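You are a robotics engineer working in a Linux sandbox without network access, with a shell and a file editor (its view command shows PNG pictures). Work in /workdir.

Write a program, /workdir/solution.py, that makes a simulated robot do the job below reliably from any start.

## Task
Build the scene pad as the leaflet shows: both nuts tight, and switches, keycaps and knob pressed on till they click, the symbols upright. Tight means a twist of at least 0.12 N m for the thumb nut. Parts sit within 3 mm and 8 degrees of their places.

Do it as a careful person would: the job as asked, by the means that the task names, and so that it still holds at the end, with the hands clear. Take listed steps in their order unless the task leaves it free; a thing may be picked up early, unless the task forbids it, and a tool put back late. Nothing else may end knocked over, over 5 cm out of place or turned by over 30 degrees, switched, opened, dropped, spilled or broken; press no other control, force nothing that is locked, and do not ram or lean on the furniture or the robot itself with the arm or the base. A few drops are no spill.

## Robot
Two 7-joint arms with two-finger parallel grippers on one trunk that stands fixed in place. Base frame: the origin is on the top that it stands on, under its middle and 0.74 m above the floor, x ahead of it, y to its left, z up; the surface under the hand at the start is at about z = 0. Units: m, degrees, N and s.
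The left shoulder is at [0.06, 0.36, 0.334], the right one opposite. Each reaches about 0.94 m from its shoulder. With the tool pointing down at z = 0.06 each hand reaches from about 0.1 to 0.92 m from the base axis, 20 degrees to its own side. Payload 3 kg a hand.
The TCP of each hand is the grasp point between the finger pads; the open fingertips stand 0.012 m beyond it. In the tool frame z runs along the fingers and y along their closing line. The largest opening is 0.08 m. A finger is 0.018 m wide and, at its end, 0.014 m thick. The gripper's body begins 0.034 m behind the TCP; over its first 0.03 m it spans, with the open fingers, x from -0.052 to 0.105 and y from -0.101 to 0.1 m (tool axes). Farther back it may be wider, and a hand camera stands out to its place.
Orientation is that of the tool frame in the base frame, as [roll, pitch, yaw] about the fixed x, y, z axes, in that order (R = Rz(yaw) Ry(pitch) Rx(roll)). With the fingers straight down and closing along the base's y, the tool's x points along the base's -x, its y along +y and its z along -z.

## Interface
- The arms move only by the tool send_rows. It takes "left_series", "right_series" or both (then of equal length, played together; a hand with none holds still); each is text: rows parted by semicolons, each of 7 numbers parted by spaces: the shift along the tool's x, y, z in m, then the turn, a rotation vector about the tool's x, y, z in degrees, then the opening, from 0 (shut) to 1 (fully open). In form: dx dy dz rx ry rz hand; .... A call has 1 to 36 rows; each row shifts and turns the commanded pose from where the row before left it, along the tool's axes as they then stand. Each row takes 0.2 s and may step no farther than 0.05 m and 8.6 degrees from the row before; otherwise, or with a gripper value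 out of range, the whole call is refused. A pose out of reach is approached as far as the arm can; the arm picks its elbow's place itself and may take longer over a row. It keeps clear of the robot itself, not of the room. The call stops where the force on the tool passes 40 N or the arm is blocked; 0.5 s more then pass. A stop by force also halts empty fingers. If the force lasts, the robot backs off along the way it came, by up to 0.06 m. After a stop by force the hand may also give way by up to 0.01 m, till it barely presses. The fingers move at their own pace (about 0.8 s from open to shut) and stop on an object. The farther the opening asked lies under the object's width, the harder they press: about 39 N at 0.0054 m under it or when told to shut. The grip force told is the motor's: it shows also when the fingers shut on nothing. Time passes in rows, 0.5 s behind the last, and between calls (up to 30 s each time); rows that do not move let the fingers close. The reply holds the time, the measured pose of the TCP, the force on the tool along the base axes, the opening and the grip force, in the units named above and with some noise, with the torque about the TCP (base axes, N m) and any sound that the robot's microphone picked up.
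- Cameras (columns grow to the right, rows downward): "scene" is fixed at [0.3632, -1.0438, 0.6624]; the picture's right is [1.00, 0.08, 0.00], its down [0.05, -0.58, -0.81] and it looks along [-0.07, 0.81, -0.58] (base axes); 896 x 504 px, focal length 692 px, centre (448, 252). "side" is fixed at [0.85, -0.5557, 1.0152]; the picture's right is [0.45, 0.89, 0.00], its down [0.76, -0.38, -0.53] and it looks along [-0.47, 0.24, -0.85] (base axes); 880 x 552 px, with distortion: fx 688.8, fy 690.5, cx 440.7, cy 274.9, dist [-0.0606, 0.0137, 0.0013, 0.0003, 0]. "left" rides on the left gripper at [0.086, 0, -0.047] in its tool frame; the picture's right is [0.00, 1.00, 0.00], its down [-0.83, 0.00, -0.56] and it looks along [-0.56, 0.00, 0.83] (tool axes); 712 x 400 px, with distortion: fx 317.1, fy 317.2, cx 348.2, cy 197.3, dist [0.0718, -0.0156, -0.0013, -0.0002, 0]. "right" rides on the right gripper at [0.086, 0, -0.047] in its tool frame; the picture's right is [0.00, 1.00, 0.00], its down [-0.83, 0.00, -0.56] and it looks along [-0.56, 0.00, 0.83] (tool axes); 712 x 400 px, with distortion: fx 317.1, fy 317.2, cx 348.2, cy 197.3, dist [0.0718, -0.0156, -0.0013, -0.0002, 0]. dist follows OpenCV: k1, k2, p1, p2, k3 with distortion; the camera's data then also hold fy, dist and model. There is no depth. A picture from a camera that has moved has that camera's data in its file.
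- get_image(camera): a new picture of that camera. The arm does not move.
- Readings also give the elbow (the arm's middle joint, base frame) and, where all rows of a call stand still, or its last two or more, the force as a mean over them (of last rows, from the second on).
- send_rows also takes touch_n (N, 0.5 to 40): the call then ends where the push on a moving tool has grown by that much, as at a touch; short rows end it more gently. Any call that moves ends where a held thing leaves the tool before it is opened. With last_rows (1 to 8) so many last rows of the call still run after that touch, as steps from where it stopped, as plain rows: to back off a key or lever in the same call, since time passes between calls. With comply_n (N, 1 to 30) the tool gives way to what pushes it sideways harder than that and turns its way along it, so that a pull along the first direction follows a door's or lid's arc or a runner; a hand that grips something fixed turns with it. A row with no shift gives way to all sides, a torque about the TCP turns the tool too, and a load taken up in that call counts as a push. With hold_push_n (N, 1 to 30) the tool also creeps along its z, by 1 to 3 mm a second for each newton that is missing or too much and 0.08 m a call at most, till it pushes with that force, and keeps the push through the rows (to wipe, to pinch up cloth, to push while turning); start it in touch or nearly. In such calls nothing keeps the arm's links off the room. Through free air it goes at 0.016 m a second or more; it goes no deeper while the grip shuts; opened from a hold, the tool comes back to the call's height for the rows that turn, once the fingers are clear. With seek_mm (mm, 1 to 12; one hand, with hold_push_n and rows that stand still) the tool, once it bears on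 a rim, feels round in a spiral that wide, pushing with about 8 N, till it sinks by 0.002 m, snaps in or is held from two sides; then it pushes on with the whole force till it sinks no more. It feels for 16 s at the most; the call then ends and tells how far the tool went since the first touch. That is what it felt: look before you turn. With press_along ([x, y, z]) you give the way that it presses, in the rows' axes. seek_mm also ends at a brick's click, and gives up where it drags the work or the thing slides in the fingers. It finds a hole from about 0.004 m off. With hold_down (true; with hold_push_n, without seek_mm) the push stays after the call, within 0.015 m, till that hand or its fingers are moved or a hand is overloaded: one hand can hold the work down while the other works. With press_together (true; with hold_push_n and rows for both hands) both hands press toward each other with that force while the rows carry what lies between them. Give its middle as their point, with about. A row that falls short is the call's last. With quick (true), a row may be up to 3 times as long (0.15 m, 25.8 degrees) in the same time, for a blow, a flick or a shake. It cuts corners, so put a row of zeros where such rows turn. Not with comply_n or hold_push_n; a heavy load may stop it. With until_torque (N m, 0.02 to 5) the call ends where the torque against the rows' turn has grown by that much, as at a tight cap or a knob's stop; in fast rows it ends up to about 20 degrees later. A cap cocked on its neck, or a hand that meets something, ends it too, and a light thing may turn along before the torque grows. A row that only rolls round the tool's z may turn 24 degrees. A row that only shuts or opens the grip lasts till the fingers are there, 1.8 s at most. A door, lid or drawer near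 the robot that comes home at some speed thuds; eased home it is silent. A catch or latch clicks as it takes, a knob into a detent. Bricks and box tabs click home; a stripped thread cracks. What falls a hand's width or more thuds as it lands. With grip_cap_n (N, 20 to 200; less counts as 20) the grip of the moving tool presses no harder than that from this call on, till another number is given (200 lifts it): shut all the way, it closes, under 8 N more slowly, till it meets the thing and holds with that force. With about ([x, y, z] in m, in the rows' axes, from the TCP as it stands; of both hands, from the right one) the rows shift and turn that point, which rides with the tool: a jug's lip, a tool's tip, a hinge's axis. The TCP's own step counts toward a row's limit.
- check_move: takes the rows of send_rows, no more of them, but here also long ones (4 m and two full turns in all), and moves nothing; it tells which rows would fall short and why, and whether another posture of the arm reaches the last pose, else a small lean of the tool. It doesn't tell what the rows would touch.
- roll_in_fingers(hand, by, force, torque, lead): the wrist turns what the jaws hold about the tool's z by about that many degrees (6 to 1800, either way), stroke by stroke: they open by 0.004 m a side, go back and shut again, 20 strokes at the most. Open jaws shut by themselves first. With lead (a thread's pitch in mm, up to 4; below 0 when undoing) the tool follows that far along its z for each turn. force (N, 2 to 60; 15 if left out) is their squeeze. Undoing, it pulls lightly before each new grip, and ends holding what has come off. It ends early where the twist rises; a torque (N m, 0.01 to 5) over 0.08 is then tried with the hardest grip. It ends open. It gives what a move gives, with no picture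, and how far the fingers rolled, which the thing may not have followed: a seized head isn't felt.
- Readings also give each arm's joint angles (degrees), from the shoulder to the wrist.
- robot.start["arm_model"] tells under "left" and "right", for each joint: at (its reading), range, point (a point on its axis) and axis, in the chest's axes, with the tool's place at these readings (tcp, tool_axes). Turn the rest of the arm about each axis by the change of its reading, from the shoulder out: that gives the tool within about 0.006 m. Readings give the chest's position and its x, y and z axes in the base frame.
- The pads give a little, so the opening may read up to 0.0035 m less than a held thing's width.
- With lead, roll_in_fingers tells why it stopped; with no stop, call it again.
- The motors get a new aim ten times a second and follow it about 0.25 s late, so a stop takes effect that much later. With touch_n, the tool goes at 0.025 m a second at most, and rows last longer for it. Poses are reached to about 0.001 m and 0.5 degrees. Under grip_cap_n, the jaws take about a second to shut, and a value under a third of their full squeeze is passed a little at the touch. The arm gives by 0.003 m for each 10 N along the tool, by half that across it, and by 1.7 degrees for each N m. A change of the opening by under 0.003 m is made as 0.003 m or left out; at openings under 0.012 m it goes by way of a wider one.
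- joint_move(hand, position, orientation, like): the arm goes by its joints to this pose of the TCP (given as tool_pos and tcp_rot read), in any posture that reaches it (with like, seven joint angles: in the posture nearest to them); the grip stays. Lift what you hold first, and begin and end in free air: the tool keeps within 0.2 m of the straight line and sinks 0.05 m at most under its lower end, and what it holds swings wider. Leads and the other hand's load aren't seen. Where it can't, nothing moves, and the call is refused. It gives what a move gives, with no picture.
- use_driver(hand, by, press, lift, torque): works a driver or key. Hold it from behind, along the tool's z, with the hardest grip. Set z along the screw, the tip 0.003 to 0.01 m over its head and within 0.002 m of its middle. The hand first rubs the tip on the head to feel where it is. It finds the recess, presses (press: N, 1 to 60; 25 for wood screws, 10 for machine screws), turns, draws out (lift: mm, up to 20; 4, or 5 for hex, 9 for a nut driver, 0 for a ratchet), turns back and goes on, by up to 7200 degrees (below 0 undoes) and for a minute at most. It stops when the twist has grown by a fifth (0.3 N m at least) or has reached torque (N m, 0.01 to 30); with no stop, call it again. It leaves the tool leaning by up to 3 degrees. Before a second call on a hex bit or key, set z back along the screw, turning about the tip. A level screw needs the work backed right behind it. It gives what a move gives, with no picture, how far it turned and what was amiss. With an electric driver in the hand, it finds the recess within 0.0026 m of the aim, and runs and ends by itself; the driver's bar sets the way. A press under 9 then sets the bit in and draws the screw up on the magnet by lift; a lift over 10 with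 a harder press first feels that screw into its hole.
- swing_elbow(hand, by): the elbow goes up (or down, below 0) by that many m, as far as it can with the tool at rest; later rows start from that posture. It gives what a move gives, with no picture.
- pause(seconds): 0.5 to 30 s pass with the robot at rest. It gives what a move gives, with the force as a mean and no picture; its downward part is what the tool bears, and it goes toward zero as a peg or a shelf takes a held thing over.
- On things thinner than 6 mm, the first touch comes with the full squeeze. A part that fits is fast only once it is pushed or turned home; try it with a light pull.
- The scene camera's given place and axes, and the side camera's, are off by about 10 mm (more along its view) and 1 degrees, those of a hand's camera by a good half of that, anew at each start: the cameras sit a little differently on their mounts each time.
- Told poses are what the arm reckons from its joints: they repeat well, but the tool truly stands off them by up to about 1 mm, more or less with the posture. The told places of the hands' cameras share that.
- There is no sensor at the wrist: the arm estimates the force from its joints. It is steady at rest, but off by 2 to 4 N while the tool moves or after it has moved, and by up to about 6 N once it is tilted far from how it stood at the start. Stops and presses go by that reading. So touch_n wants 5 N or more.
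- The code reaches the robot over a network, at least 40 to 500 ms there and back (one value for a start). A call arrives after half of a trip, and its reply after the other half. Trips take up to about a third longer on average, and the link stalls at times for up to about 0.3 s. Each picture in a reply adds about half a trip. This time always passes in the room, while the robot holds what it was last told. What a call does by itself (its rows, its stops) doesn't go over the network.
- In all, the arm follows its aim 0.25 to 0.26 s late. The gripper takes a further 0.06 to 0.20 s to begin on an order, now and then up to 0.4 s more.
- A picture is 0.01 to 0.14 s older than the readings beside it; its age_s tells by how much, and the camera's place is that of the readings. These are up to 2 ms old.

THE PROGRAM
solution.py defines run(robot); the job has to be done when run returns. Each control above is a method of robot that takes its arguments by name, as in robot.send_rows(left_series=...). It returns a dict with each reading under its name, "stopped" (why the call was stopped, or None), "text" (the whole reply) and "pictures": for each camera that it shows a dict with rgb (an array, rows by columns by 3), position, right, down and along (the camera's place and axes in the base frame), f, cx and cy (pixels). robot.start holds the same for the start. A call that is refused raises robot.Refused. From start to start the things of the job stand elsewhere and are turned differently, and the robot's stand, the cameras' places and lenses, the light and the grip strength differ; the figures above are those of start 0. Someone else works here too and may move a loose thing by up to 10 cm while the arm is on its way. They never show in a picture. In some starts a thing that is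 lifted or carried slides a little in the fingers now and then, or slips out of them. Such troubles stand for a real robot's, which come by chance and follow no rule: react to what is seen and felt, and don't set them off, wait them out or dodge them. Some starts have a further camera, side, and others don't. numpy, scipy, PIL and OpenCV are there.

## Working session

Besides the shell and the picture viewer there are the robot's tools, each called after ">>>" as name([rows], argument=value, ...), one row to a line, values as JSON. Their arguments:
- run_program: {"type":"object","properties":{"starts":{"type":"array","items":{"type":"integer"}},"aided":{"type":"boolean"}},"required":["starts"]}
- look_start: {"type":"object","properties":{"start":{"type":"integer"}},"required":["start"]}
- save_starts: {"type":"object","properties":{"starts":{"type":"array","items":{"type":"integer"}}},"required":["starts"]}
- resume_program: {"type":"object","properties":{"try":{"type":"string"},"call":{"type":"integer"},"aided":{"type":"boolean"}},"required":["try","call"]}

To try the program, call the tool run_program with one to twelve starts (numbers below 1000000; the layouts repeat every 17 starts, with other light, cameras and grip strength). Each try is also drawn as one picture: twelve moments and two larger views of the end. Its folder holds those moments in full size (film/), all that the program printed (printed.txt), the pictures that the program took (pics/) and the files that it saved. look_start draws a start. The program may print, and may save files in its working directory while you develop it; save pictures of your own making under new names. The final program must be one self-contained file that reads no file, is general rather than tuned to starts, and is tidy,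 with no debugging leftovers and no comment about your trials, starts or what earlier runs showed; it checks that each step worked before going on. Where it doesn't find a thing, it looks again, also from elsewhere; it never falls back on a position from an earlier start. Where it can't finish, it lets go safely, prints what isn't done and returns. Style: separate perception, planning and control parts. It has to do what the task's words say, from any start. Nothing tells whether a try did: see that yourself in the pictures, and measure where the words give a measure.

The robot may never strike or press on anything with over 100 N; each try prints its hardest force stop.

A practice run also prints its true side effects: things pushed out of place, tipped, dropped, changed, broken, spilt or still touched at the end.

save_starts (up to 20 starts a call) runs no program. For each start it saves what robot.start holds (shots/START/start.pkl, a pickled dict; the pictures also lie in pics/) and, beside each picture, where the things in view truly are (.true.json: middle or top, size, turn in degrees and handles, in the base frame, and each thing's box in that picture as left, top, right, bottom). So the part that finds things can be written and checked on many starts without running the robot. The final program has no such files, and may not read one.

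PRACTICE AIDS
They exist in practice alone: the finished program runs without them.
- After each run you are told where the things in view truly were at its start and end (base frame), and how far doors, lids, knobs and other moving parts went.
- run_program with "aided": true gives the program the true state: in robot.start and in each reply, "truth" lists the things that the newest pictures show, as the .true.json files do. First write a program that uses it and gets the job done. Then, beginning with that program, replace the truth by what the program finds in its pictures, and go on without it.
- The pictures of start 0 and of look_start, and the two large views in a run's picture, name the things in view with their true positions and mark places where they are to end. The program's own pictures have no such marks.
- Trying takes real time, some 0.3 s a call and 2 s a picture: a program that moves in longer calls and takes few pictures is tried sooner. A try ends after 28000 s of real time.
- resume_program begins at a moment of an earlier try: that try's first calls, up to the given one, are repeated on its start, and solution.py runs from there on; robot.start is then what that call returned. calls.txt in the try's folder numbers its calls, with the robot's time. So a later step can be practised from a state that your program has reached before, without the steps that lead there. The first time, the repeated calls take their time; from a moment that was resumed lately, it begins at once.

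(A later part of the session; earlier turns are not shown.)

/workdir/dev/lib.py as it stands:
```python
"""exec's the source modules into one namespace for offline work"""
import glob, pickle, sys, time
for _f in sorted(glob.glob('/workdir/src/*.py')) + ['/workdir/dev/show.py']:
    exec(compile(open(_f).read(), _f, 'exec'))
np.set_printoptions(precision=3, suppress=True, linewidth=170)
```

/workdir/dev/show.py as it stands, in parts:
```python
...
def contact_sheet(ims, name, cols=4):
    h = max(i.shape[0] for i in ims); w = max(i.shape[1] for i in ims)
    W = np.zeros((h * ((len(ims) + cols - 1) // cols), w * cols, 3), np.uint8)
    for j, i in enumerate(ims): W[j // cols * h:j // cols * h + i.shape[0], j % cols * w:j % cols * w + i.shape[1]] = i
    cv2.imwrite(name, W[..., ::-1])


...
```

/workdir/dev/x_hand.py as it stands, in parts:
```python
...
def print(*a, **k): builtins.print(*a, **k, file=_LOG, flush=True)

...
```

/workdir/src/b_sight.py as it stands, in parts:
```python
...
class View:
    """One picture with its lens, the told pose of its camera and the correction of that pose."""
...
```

```bash
cd /workdir; grep "CASE\|table\|left the" runs/019_start0/log.txt | cut -c1-200
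```

```text
table 0.0124
CASE tip 0.2 cap 200: rose 0.0 F 1.8 gaps 0.0169 0.0169 0.0169 38.8
CASE tip 0.2 cap 20: rose -0.1 F 0.9 gaps 0.0173 0.0173 0.0173 18.6
CASE tip 0.5 cap 200: rose 0.0 F 0.1 gaps 0.0169 0.0169 0.0169 38.5
CASE tip 0.8 cap 20: rose 0.0 F -0.1 gaps 0.0173 0.0173 0.0173 18.3
CASE tip 1.0 cap 200: rose 0.0 F 0.6 gaps 0.0169 0.0169 0.0169 39.1
CASE tip 1.1 cap 20: rose 0.0 F 0.2 gaps 0.0173 0.0173 0.0173 17.7
CASE tip 2.1 cap 20: rose -0.1 F 0.9 gaps 0.0173 0.0173 0.0173 18.2
table 0.0128
CASE tip 0.6 cap 200: rose -0.1 F 0.4 gaps 0.0144 0.0144 0.0144 39.2
CASE tip 2.5 cap 200: rose 0.0 F 0.6 gaps 0.0144 0.0144 0.0144 38.9
CASE tip 2.9 cap 200: rose -0.1 F 0.3 gaps 0.0144 0.0144 0.0144 39.0
CASE tip 3.0 cap 20: rose -0.1 F 0.0 gaps 0.0148 0.0148 0.0148 18.9
CASE tip 3.6 cap 20: rose 0.0 F 0.7 gaps 0.0148 0.0148 0.0148 16.9
CASE tip 4.7 cap 20: rose -0.1 F 0.6 gaps 0.0148 0.0126 0.013 18.4
```

View /workdir/runs/019_start0/x.png

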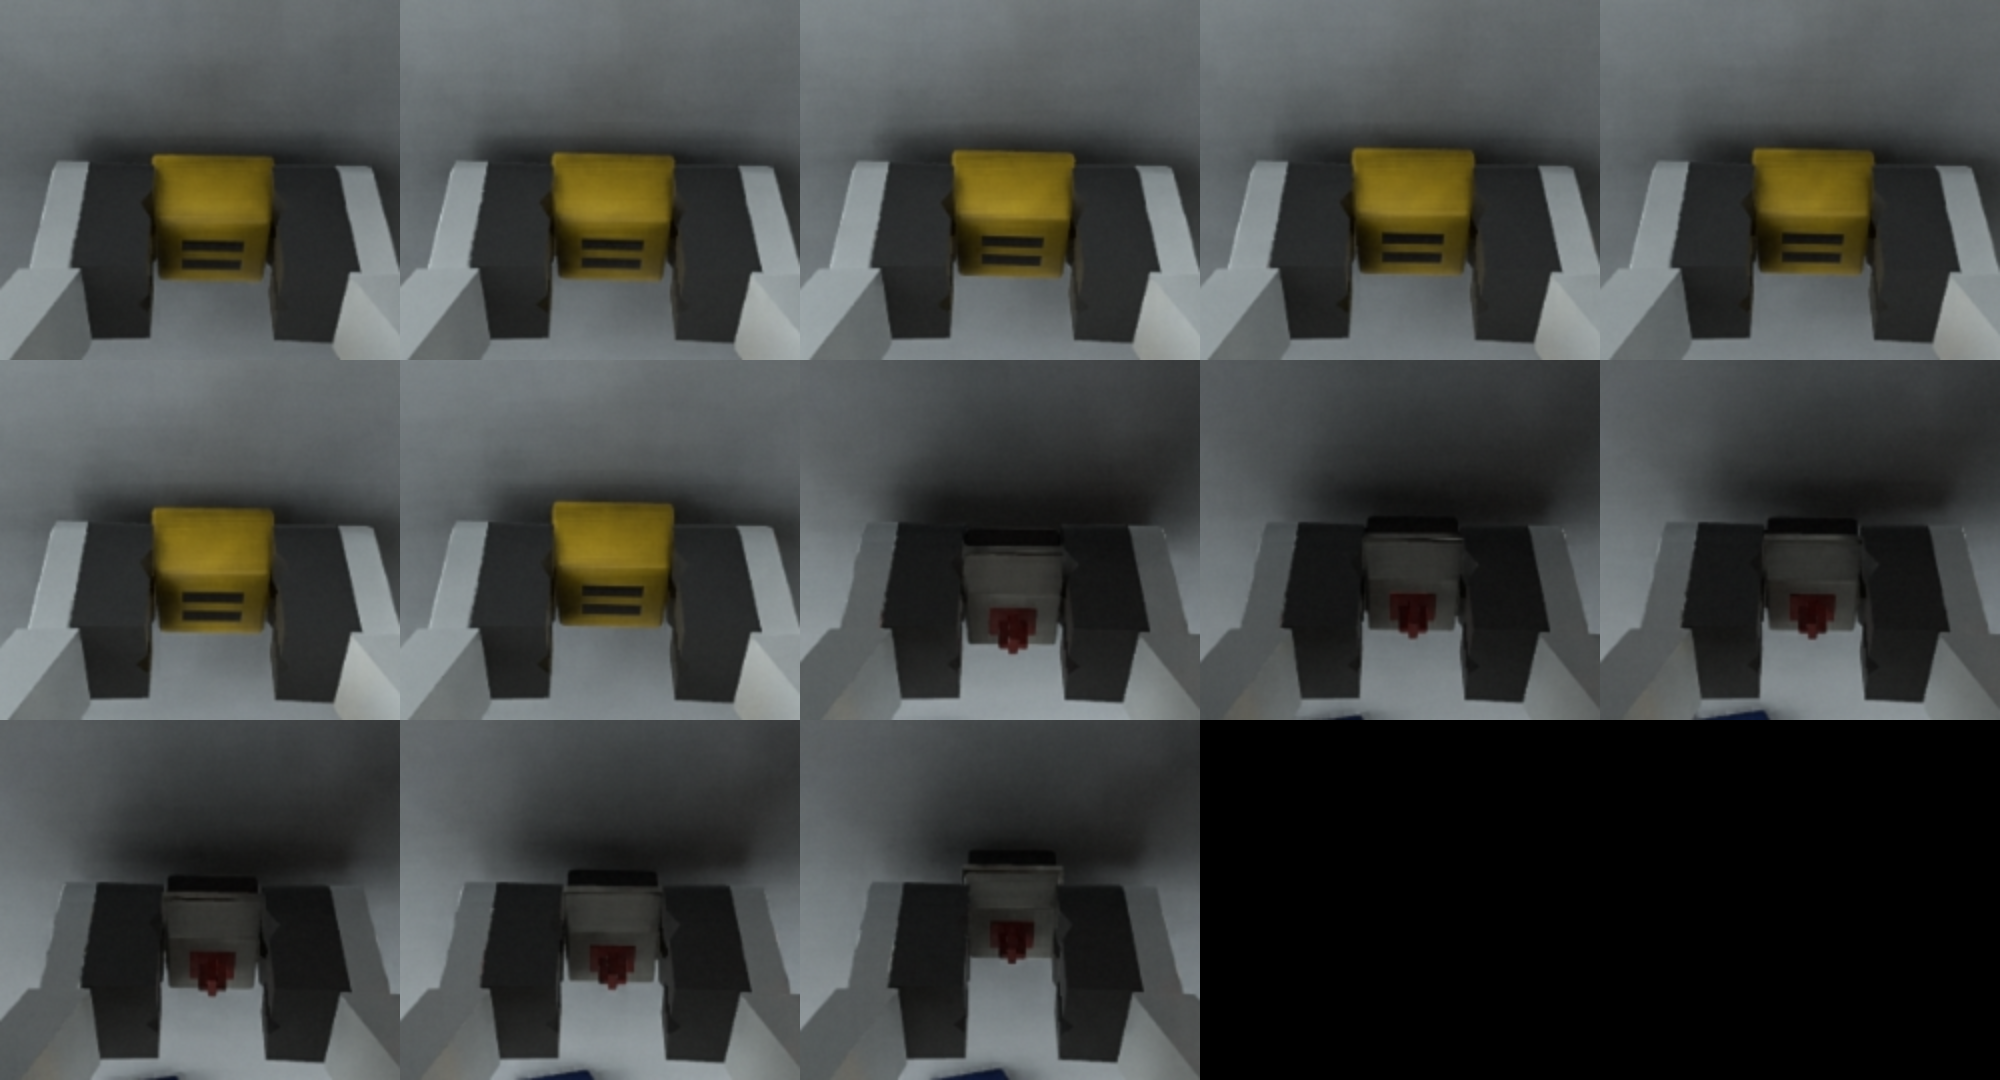

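```bash
cd /workdir; grep -n -B3 -A2 "passed its limit" runs/019_start0/log.txt | cut -c1-330; tail -4 runs/019_start0/log.txt | cut -c1-300; cd dev; python - <<'E'
from lib import *
log=pickle.load(open('../runs/019_start0/log.pkl','rb'))
print(len(log))
ims=[]
for i in (2,14,17,20):
    l=log[i]; v=View(l['pic'],l['fix'])
    ims.append(cv2.resize((v.rgb[280:400,290:430]*1.8).clip(0,255).astype(np.uint8),None,fx=5,fy=5,interpolation=cv2.INTER_CUBIC))
contact_sheet(ims,'../tmp/a.png',2)
E
```

```text
39-CASE tip 3.6 cap 20: rose 0.0 F 0.7 gaps 0.0148 0.0148 0.0148 16.9
40-611.7 r grip [309.10 -332.10 17.40 | 179.90 0.10 125.30] off [0.1, -0.8, 0.9] F [-0.5, 1.0, 1.2] Mz 0.07 gap 29.5 grip 0.0 
41-617.8 r grip [308.20 -332.40 17.40 | 179.90 0.10 124.00] off [-0.6, -0.3, 1.9] F [1.2, -0.1, 0.6] Mz 0.26 gap 14.8 grip 17.0 
42:618.8 r go [308.20 -333.40 20.00 | 179.80 0.10 123.90] off [-1.4, -0.8, 3.3] F [-0.5, -0.4, 6.7] Mz 0.09 gap 12.6 grip 18.5 stopped in row 2 (right hand): the force on the tool passed its limit at 40 N (the readings are from after the stop); the commanded pose is now the measured one
43-CASE tip 4.7 cap 20: rose -0.1 F 0.6 gaps 0.0148 0.0126 0.013 18.4
44-628.3 r grip [308.60 -333.80 20.00 | 179.80 0.10 123.90] off [-0.6, 0.1, -3.5] F [2.3, 1.4, 0.0] Mz 0.07 gap 30.6 grip 0.1 
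617.8 r grip [308.20 -332.40 17.40 | 179.90 0.10 124.00] off [-0.6, -0.3, 1.9] F [1.2, -0.1, 0.6] Mz 0.26 gap 14.8 grip 17.0 
618.8 r go [308.20 -333.40 20.00 | 179.80 0.10 123.90] off [-1.4, -0.8, 3.3] F [-0.5, -0.4, 6.7] Mz 0.09 gap 12.6 grip 18.5 stopped in row 2 (right hand): the force on the tool passed its limit at 40 N (the readings are from after the stop); the commanded pose is now the measured one
CASE tip 4.7 cap 20: rose -0.1 F 0.6 gaps 0.0148 0.0126 0.013 18.4
628.3 r grip [308.60 -333.80 20.00 | 179.80 0.10 123.90] off [-0.6, 0.1, -3.5] F [2.3, 1.4, 0.0] Mz 0.07 gap 30.6 grip 0.1 
28
```

View /workdir/tmp/a.png

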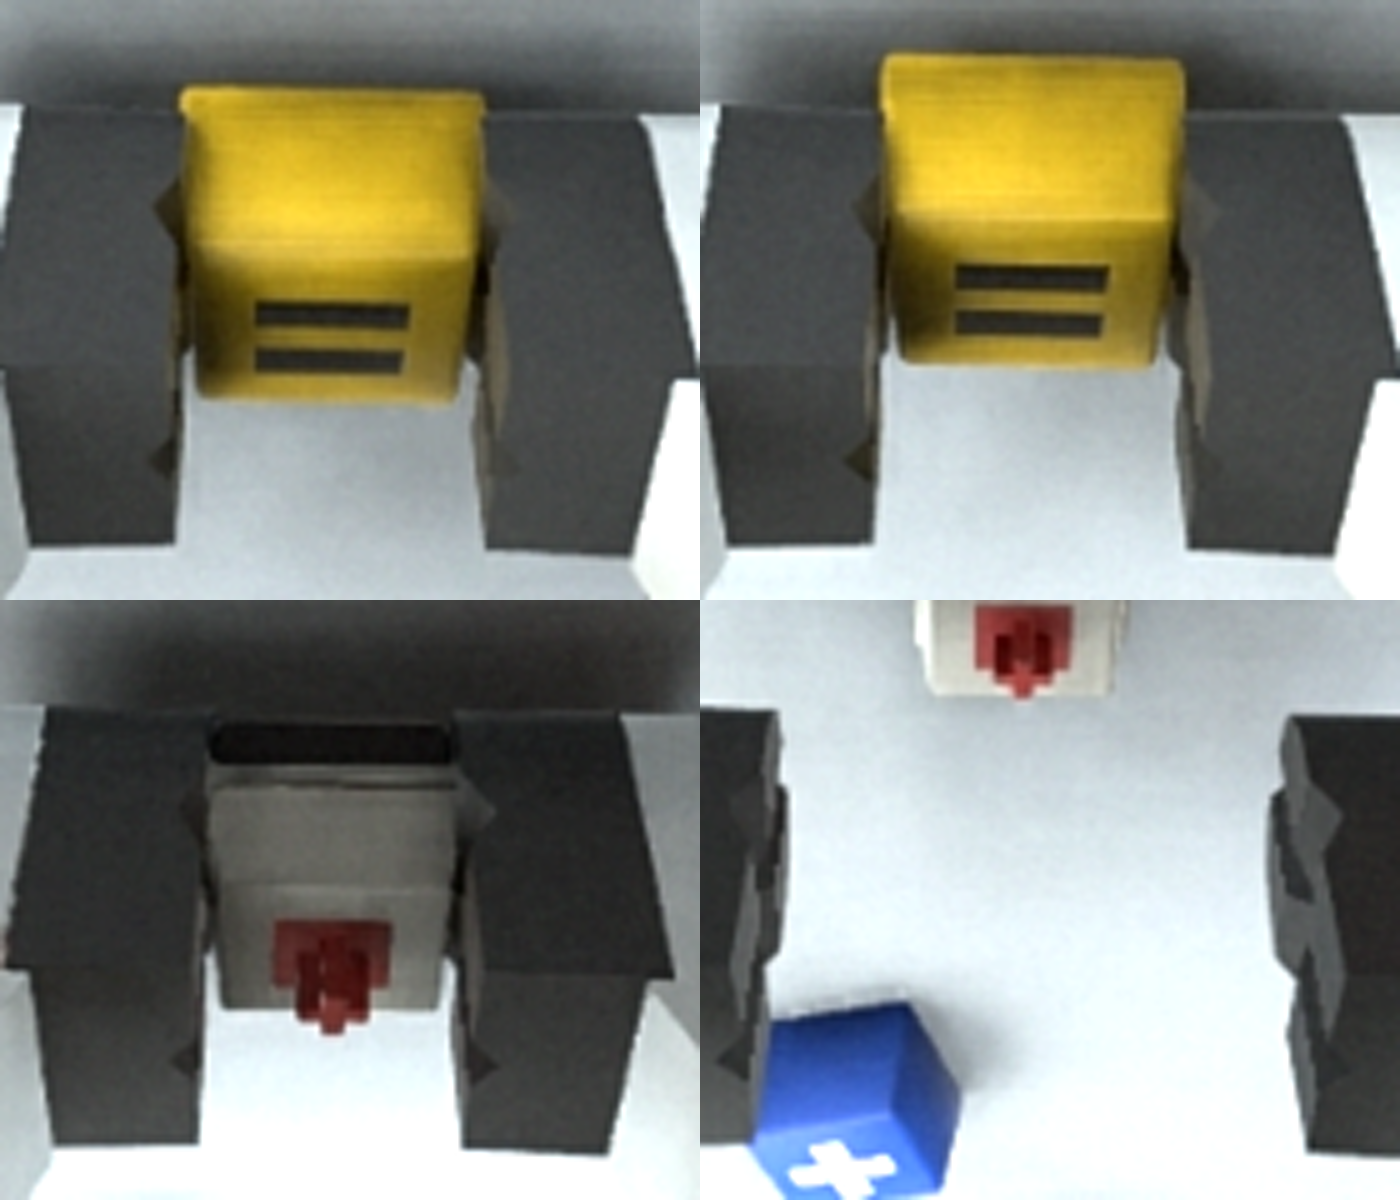

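```bash
cd /workdir; ls; ls src dev runs; wc -l src/*.py dev/*.py; cat src/a_head.py
```

```text
build.py
dev
pics
runs
shots
solution.py
src
start0
tmp
dev:
base0.py
base4.pkl
cal1.py
cal2.py
cal3.py
cal4.pkl
cal4.py
cal9.pkl
core0.py
geo.py
kin0.py
lib.py
mont.py
show.py
t_kin.py
truth.py
x1.py
x2.py
x3.py
x4.py
x5.py
x6.py
x7.py
x8.py
x_hand.py

runs:
002_start9
003_start4
004_start4
005_start9
006_start9
007_start0
008_start0
009_start0
010_start0
011_start0
012_start0
013_start0
014_start0
015_start0
016_start0
017_start0
018_start0
019_start0

src:
a_head.py
b_sight.py
c_shapes.py
d_kin.py
  119 src/a_head.py
  184 src/b_sight.py
   67 src/c_shapes.py
  104 src/d_kin.py
   46 dev/base0.py
   54 dev/cal1.py
   42 dev/cal2.py
   30 dev/cal3.py
   40 dev/cal4.py
  141 dev/core0.py
   67 dev/geo.py
   27 dev/kin0.py
    5 dev/lib.py
   12 dev/mont.py
   40 dev/show.py
   24 dev/t_kin.py
   11 dev/truth.py
   38 dev/x1.py
   32 dev/x2.py
   14 dev/x3.py
   11 dev/x4.py
   22 dev/x5.py
   22 dev/x6.py
   20 dev/x7.py
   24 dev/x8.py
  156 dev/x_hand.py
 1352 total
"""Builds the scene pad with two arms, guided by the hand cameras.

The file has five parts: the product and rigid motions, perception, planning, control, and the job.
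Lengths are in m and angles in degrees; poses are 4x4 matrices in the base frame unless named otherwise.
"""
import itertools
from collections import namedtuple
from dataclasses import dataclass, field
from functools import cached_property, partial

import cv2
import numpy as np
from numpy.linalg import inv, norm
from scipy.ndimage import gaussian_filter1d
from scipy.spatial.distance import cdist
from scipy.spatial.transform import Rotation

MM = 1e-3
SIDES = ("left", "right")

# ======================================================================================================
# The product. Pad frame: origin on the table under the base's middle, x to the right and y to the back
# as the leaflet's view from above shows it (the orange stripe is at the front).
# ======================================================================================================

DECK_Z = 14 * MM
BOARD_THICK = 1.6 * MM
PLATE_THICK = 5 * MM
PLATE_Z = DECK_Z + BOARD_THICK + PLATE_THICK
SHEET = (160 * MM, 58 * MM)                                 # length and width of both board and plate
STUDS = [(-70 * MM, 12 * MM), (70 * MM, 12 * MM)]
STUD_TOP = 34 * MM
SHAFT = (38 * MM, 0.0)
SHAFT_TOP = 37 * MM
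KEYS = {
    "record": (-42 * MM, 17.5 * MM), "play": (-18 * MM, 17.5 * MM), "pause": (6 * MM, 17.5 * MM),
    "stop": (-42 * MM, -17.5 * MM), "plus": (-18 * MM, -17.5 * MM), "minus": (6 * MM, -17.5 * MM),
}
SWITCH_Z = PLATE_Z - 5 * MM                                 # underside of a switch that is home
LEAFLET_WIDTH, LEAFLET_HEIGHT, LEAFLET_LEAN, LEAFLET_DEPTH = 0.42, 0.265, 0.134, 0.193


# ======================================================================================================
# Rigid motions
# ======================================================================================================

def frame(position=(0.0, 0.0, 0.0), rotation=np.eye(3)):
    pose = np.eye(4)
    pose[:3, :3], pose[:3, 3] = rotation, position
    return pose


def shift(x=0.0, y=0.0, z=0.0):
    return frame((x, y, z))


def turn(axis, degrees):
    """Rotation about "x", "y" or "z"; an array of angles gives an array of poses."""
    angle = np.radians(degrees)
    i, j = {"x": (1, 2), "y": (2, 0), "z": (0, 1)}[axis]
    pose = np.tile(np.eye(4), np.shape(angle) + (1, 1))
    pose[..., i, i] = pose[..., j, j] = np.cos(angle)
    pose[..., j, i], pose[..., i, j] = np.sin(angle), -np.sin(angle)
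    return pose


def level(x, y, z=0.0, yaw=0.0):
    return shift(x, y, z) @ turn("z", yaw)


def twist(step):
    """The pose of a shift and a rotation vector, as six numbers."""
    return frame(step[:3], cv2.Rodrigues(np.radians(np.asarray(step[3:6], float)))[0])


def untwist(pose):
    return np.r_[pose[:3, 3], Rotation.from_matrix(pose[:3, :3]).as_rotvec(degrees=True)]


def blend(a, b, share):
    return a @ twist(share * untwist(inv(a) @ b))


def apply(pose, points):
    return np.asarray(points) @ pose[:3, :3].T + pose[:3, 3]


def place_of(pose):
    return pose[:3, 3]


def yaw_of(pose):
    return np.degrees(np.arctan2(pose[1, 0], pose[0, 0]))


def tilt_of(pose):
    return np.degrees(np.arccos(min(1.0, abs(pose[2, 2]))))


def apart(a, b):
    """Level distance between two poses."""
    return norm(a[:2, 3] - b[:2, 3])


def raised(pose, height):
    return shift(z=height) @ pose


def wrap(degrees, period=360):
    return (degrees + period / 2) % period - period / 2


def unit(vectors):
    return vectors / (norm(vectors, axis=-1, keepdims=True) + 1e-12)


DOWN = turn("y", 180)                                       # fingers down, the camera looking along +x
FINGERTIP = 12.4 * MM                                       # how far the fingers reach beyond the TCP
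FULL_OPENING = 0.08
```

```bash
cd /workdir; cat src/b_sight.py src/c_shapes.py
```

```text
# ======================================================================================================
# Perception: pictures, and models of edges that are fitted to them
# ======================================================================================================

class View:
    """One picture with its lens, the told pose of its camera and the correction of that pose."""

    def __init__(self, picture, fix=np.eye(4), tool=None):
        self.rgb = picture["rgb"].astype(np.float32)
        axes = np.column_stack([picture["right"], picture["down"], picture["along"]])
        self.told = frame(picture["position"], Rotation.from_matrix(axes).as_matrix())
        self.fix, self.tool = fix, tool
        self.lens = np.array([[picture["f"], 0, picture["cx"]], [0, picture.get("fy", picture["f"]), picture["cy"]],
                              [0, 0, 1]], float)
        self.distortion = np.array(picture.get("dist", np.zeros(5)), float)
        self.hidden = np.zeros(self.rgb.shape[:2], np.uint8)

    @property
    def camera(self):
        return self.told @ self.fix

    def pixels(self, points):
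        """Pixels of points given in the camera's frame."""
        x, y = np.moveaxis(points[..., :2] / np.maximum(points[..., 2:], MM), -1, 0)
        k1, k2, p1, p2, k3 = self.distortion
        r2 = np.minimum(x * x + y * y, 2.5)
        gain = 1 + r2 * (k1 + r2 * (k2 + r2 * k3))
        bent = np.stack([x * gain + 2 * p1 * x * y + p2 * (r2 + 2 * x * x),
                         y * gain + p1 * (r2 + 2 * y * y) + 2 * p2 * x * y], -1)
        return bent * np.diag(self.lens)[:2] + self.lens[:2, 2]

    def project(self, points):
        return self.pixels(apply(inv(self.camera), points))

    def sample(self, pixels, image=None):
        pixels = pixels.astype(np.float32)
        return cv2.remap(self.rgb if image is None else image, pixels[..., 0], pixels[..., 1], cv2.INTER_LINEAR,
                         borderMode=cv2.BORDER_REPLICATE)

    def shows(self, pixels, margin=4):
        size = np.array(self.hidden.shape[::-1])
        inside = ((pixels > margin) & (pixels < size - 1 - margin)).all(-1)
        u, v = np.moveaxis(np.clip(pixels, 0, size - 1).astype(int), -1, 0)
        return inside & (self.hidden[v, u] == 0)

    def hide(self, corners, margin=3):
        """Marks what a convex body, given in the base frame, covers."""
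        hull = cv2.convexHull(np.round(np.clip(self.project(corners), -5000, 5000)).astype(np.int32))
        cv2.fillConvexPoly(self.hidden, hull, 1)
        cv2.polylines(self.hidden, [hull], True, 1, 2 * margin)


# Points on edges, the edges' directions, points on their inner side, and the colour direction in which the
# inner side exceeds the outer.
Edges = namedtuple("Edges", "at along inner hue")

LIGHT = np.ones(3) / 3
DARK = -LIGHT
RED, GREEN, BLUE = np.array([1, -0.5, -0.5]), np.array([-1, 1, 0]), np.array([-1, 0, 1])
ORANGE, YELLOW = -BLUE, np.array([0.5, 0.5, -1])


def join(*sets):
    return Edges(*(np.concatenate(column) for column in zip(*sets)))


def pick(edges, which):
    return Edges(*(column[which] for column in edges))


def moved(pose, edges):
    return Edges(apply(pose, edges.at), edges.along @ pose[:3, :3].T, apply(pose, edges.inner), edges.hue)


def rectangle(length, width, x=0.0, y=0.0, z=0.0):
    """Corners, counterclockwise; the measures are in mm as in all shapes below."""
    return (np.array([[-1, -1, 0], [1, -1, 0], [1, 1, 0], [-1, 1, 0]]) * [length / 2, width / 2, 0] + [x, y, z]) * MM


def square(side, x=0.0, y=0.0, z=0.0):
    return rectangle(side, side, x, y, z)


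def circle(diameter, x=0.0, y=0.0, z=0.0, count=20):
    angle = (np.arange(count) + 0.5) * 2 * np.pi / count
    return (np.c_[np.cos(angle), np.sin(angle), 0 * angle] * diameter / 2 / np.cos(np.pi / count) + [x, y, z]) * MM


def strokes(starts, ends, inner, hue, spacing):
    counts = np.maximum(1, np.round(norm(ends - starts, axis=1) / (spacing * MM))).astype(int)
    k = np.repeat(np.arange(len(starts)), counts)
    share = (np.arange(len(k)) - (np.cumsum(counts) - counts)[k] + 0.5) / counts[k]
    return Edges(starts[k] + share[:, None] * (ends - starts)[k], unit(ends - starts)[k],
                 np.broadcast_to(inner, starts.shape)[k], np.tile(np.array(hue, float), (len(k), 1)))


def outline(corners, hue, spacing, eye=None, inset=0.0):
    """Sides of a level polygon with its inside to the left; with an eye, only those that hide their wall."""
    starts, ends = corners, np.roll(corners, -1, 0)
    along = unit(ends - starts)
    left = np.cross([0, 0, 1.0], along)
    keep = np.ones(len(starts), bool) if eye is None else ((eye - starts) * left).sum(1) > 0
    return strokes((starts + inset * MM * along)[keep], (ends - inset * MM * along)[keep],
                   ((starts + ends) / 2 + MM * left)[keep], hue, spacing)


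def silhouette(low, top, hue, spacing, eye, foot=True):
    """Outline of the convex body between two level polygons, as the eye above it sees it."""
    next_low, next_top = np.roll(low, -1, 0), np.roll(top, -1, 0)
    seen = (np.cross(next_low - low, top - low) * (eye - low)).sum(1) > 0
    flank = seen != np.roll(seen, 1)
    return strokes(np.concatenate([low[seen & foot], top[~seen], low[flank]]),
                   np.concatenate([next_low[seen & foot], next_top[~seen], top[flank]]),
                   (low.mean(0) + top.mean(0)) / 2, hue, spacing)


def in_picture(view, edges):
    """Those of the edges (in the camera's frame) that the view shows, with their pixels and outward normals."""
    pixels = view.pixels(edges.at)
    normals = unit((view.pixels(edges.at + 0.1 * MM * edges.along) - pixels)[:, ::-1] * [1, -1])
    normals *= np.sign(((pixels - view.pixels(edges.inner)) * normals).sum(1))[:, None]
    shown = view.shows(pixels) & (edges.at[:, 2] > 0.02)
    return shown, pixels[shown], normals[shown]


def trace(view, pixels, normals, hues, reach):
    """Offset and strength of the steepest colour step along each normal."""
    if not len(pixels):
        return np.zeros(0), np.zeros(0)
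    offsets = np.arange(-reach - 2, reach + 2.01, 0.25)
    profile = np.einsum("nsc,nc->ns", view.sample(pixels[:, None] + offsets[:, None] * normals[:, None]), hues)
    slope = -4 * gaussian_filter1d(profile, 2.5, axis=1, order=1)[:, 7:-7]
    before, here, after = slope[:, :-2], slope[:, 1:-1], slope[:, 2:]
    peaks = np.where((here >= before) & (here > after), here, 0)
    best = (np.arange(len(pixels)), peaks.argmax(1))
    fine = 0.125 * (before - after)[best] / np.minimum((before - 2 * here + after)[best], -1e-6)
    return offsets[8:-8][best[1]] + np.clip(fine, -0.125, 0.125), peaks[best]


Fit = namedtuple("Fit", "values support count")
FAINT = 3.0                                                 # grey levels a pixel: weaker steps are no edges


def adjust(shape, views, in_camera, spreads, reaches):
    """Finds the values for which in_camera(view, values) lays the shape on the edges in the views.

    The values start at zero and are expected within their spreads; the search narrows through the reaches
    (pixels). The support is the share of the visible edge points that lie on an edge in the end.
    """
    spreads = np.asarray(spreads, float)
    values = np.zeros(len(spreads))
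    for reach in reaches:
        misses, slopes, count = [], [], 0
        for view in views:
            pose = in_camera(view, values * spreads)
            edges = shape(place_of(inv(pose)))
            shown, pixels, normals = in_picture(view, moved(pose, edges))
            offsets, strengths = trace(view, pixels, normals, edges.hue[shown], reach)
            found, count = strengths > FAINT, count + len(pixels)
            nudged = [view.pixels(apply(in_camera(view, (values + 1e-4 * step) * spreads), edges.at[shown][found]))
                      for step in np.eye(len(values))]
            slopes.append(((nudged - pixels[found]) * normals[found]).sum(-1).T / 1e-4)
            misses.append(-offsets[found])
        misses, slopes = np.concatenate(misses), np.concatenate(slopes)
        step = np.zeros(len(values))
        for _ in range(8):
            weights = 4 / (1 + ((misses + slopes @ step) / (0.15 * reach + 0.05)) ** 2)
            step = -np.linalg.solve(slopes.T @ (slopes * weights[:, None]) + np.eye(len(values)),
                                    slopes.T @ (weights * misses) + values)
        values += step
    return Fit(values * spreads, (np.abs(misses + slopes @ step) < 0.6).sum() / max(count, 1), count)


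Sighting = namedtuple("Sighting", "pose support count")
ON_TABLE = (3 * MM, 3 * MM, 0.7 * MM, 0.1, 0.1, 5)
ANYHOW = (3 * MM, 3 * MM, 3 * MM, 3, 3, 3)


def settle(shape, views, guess, spreads=ON_TABLE, reaches=(5, 4, 3, 2, 1.5)):
    """The pose near the guess at which the shape fits the views."""
    fit = adjust(shape, views, lambda view, step: inv(view.camera) @ guess @ twist(step), spreads, reaches)
    return Sighting(guess @ twist(fit.values), fit.support, fit.count)


# ------------------------------------------------------------------------------------------------------
# The things' edges as an eye sees them, in frames with the origin under each thing's middle
# ------------------------------------------------------------------------------------------------------

def stud_edges(eye):
    return join(*(silhouette(circle(5, x / MM, y / MM, 22, 8), circle(5, x / MM, y / MM, 33.5, 8), LIGHT, 3, eye, False)
                  for x, y in STUDS))


def base_edges(eye):
    return join(outline(rectangle(175.3, 75.7, z=7.4), DARK, 4, eye, 4),
                outline(rectangle(155.7, 43.9, z=14), LIGHT, 4, eye, 1),
                outline(rectangle(160.1, 4.3, y=-34.4, z=8.7), ORANGE, 4))


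def sheet_edges(thickness, hue, eye):
    edges = silhouette(rectangle(160, 58), rectangle(160, 58, z=thickness), hue, 4, eye)
    return pick(edges, (np.abs(edges.at[:, :2]) < np.array(SHEET) / 2 - 4 * MM).any(1))


def board_edges(eye):
    holes = [outline(circle(6, x / MM, y / MM, 1.6, 10)[::-1], GREEN, 3, eye) for x, y in STUDS]
    encoder = silhouette(square(12, 38, 0, 1.6), square(12, 38, 0, 8), -GREEN, 3, eye)
    return join(sheet_edges(1.6, GREEN, eye), encoder, *holes)


def plate_edges(eye):
    holes = [outline(square(14.1, x / MM, y / MM, 5)[::-1], ORANGE, 3, eye, 1.5) for x, y in KEYS.values()]
    holes += [outline(circle(5.5, x / MM, y / MM, 5, 10)[::-1], ORANGE, 3, eye) for x, y in STUDS]
    return join(sheet_edges(5, ORANGE, eye), outline(square(15.2, 38, 0, 5)[::-1], ORANGE, 3, eye, 1.5), *holes)


def nut_edges(eye):
    return join(silhouette(circle(17.6, z=2.2), circle(17.6, z=11), YELLOW, 3, eye),
                outline(circle(5.5, z=11, count=10), DARK, 3))


def switch_edges(eye):
    return join(outline(square(12.8, z=11.3), LIGHT, 1.5, inset=1),
                outline(square(6.6, z=11.4)[::-1], -RED, 1.5, eye, 0.6),
                outline(square(15.6, z=5)[::-1], DARK, 1.5, eye, 1.5),
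                outline(square(13.9)[::-1], LIGHT, 1.5, eye, 1.5))


PLUS = np.array([(x * c - y * s, x * s + y * c, 10) for c, s in ((1, 0), (0, 1), (-1, 0), (0, -1))
                 for x, y in ((5, -1.5), (5, 1.5), (1.5, 1.5))]) * MM
# For each cap: the hue of its body against grey, the hue of its symbol against its body, and the symbol.
CAP_LOOKS = {
    "record": (RED, (0, 0.5, 0.5), [circle(8.8, z=10, count=16)]),
    "play": (GREEN, LIGHT, [np.array([(-3, -4.7, 10), (5.6, 0, 10), (-3, 4.7, 10)]) * MM]),
    "pause": (YELLOW, DARK, [rectangle(2.5, 8.6, x, z=10) for x in (-2.3, 2.3)]),
    "stop": (DARK, LIGHT, [square(7.7, z=10)]),
    "plus": (BLUE, LIGHT, [PLUS]),
    "minus": (-GREEN / 2 + BLUE * 0.8, LIGHT, [rectangle(10, 3, z=10)]),
}


def cap_edges(name, eye):
    body, ink, symbol = CAP_LOOKS[name]
    return join(silhouette(square(17.6), square(15.2, z=9.4), body, 1.5, eye),
                *(outline(corners, ink, 1.3, inset=0.5) for corners in symbol))


def knob_edges(eye):
    return silhouette(circle(20), circle(20, z=16), DARK, 3, eye)
```

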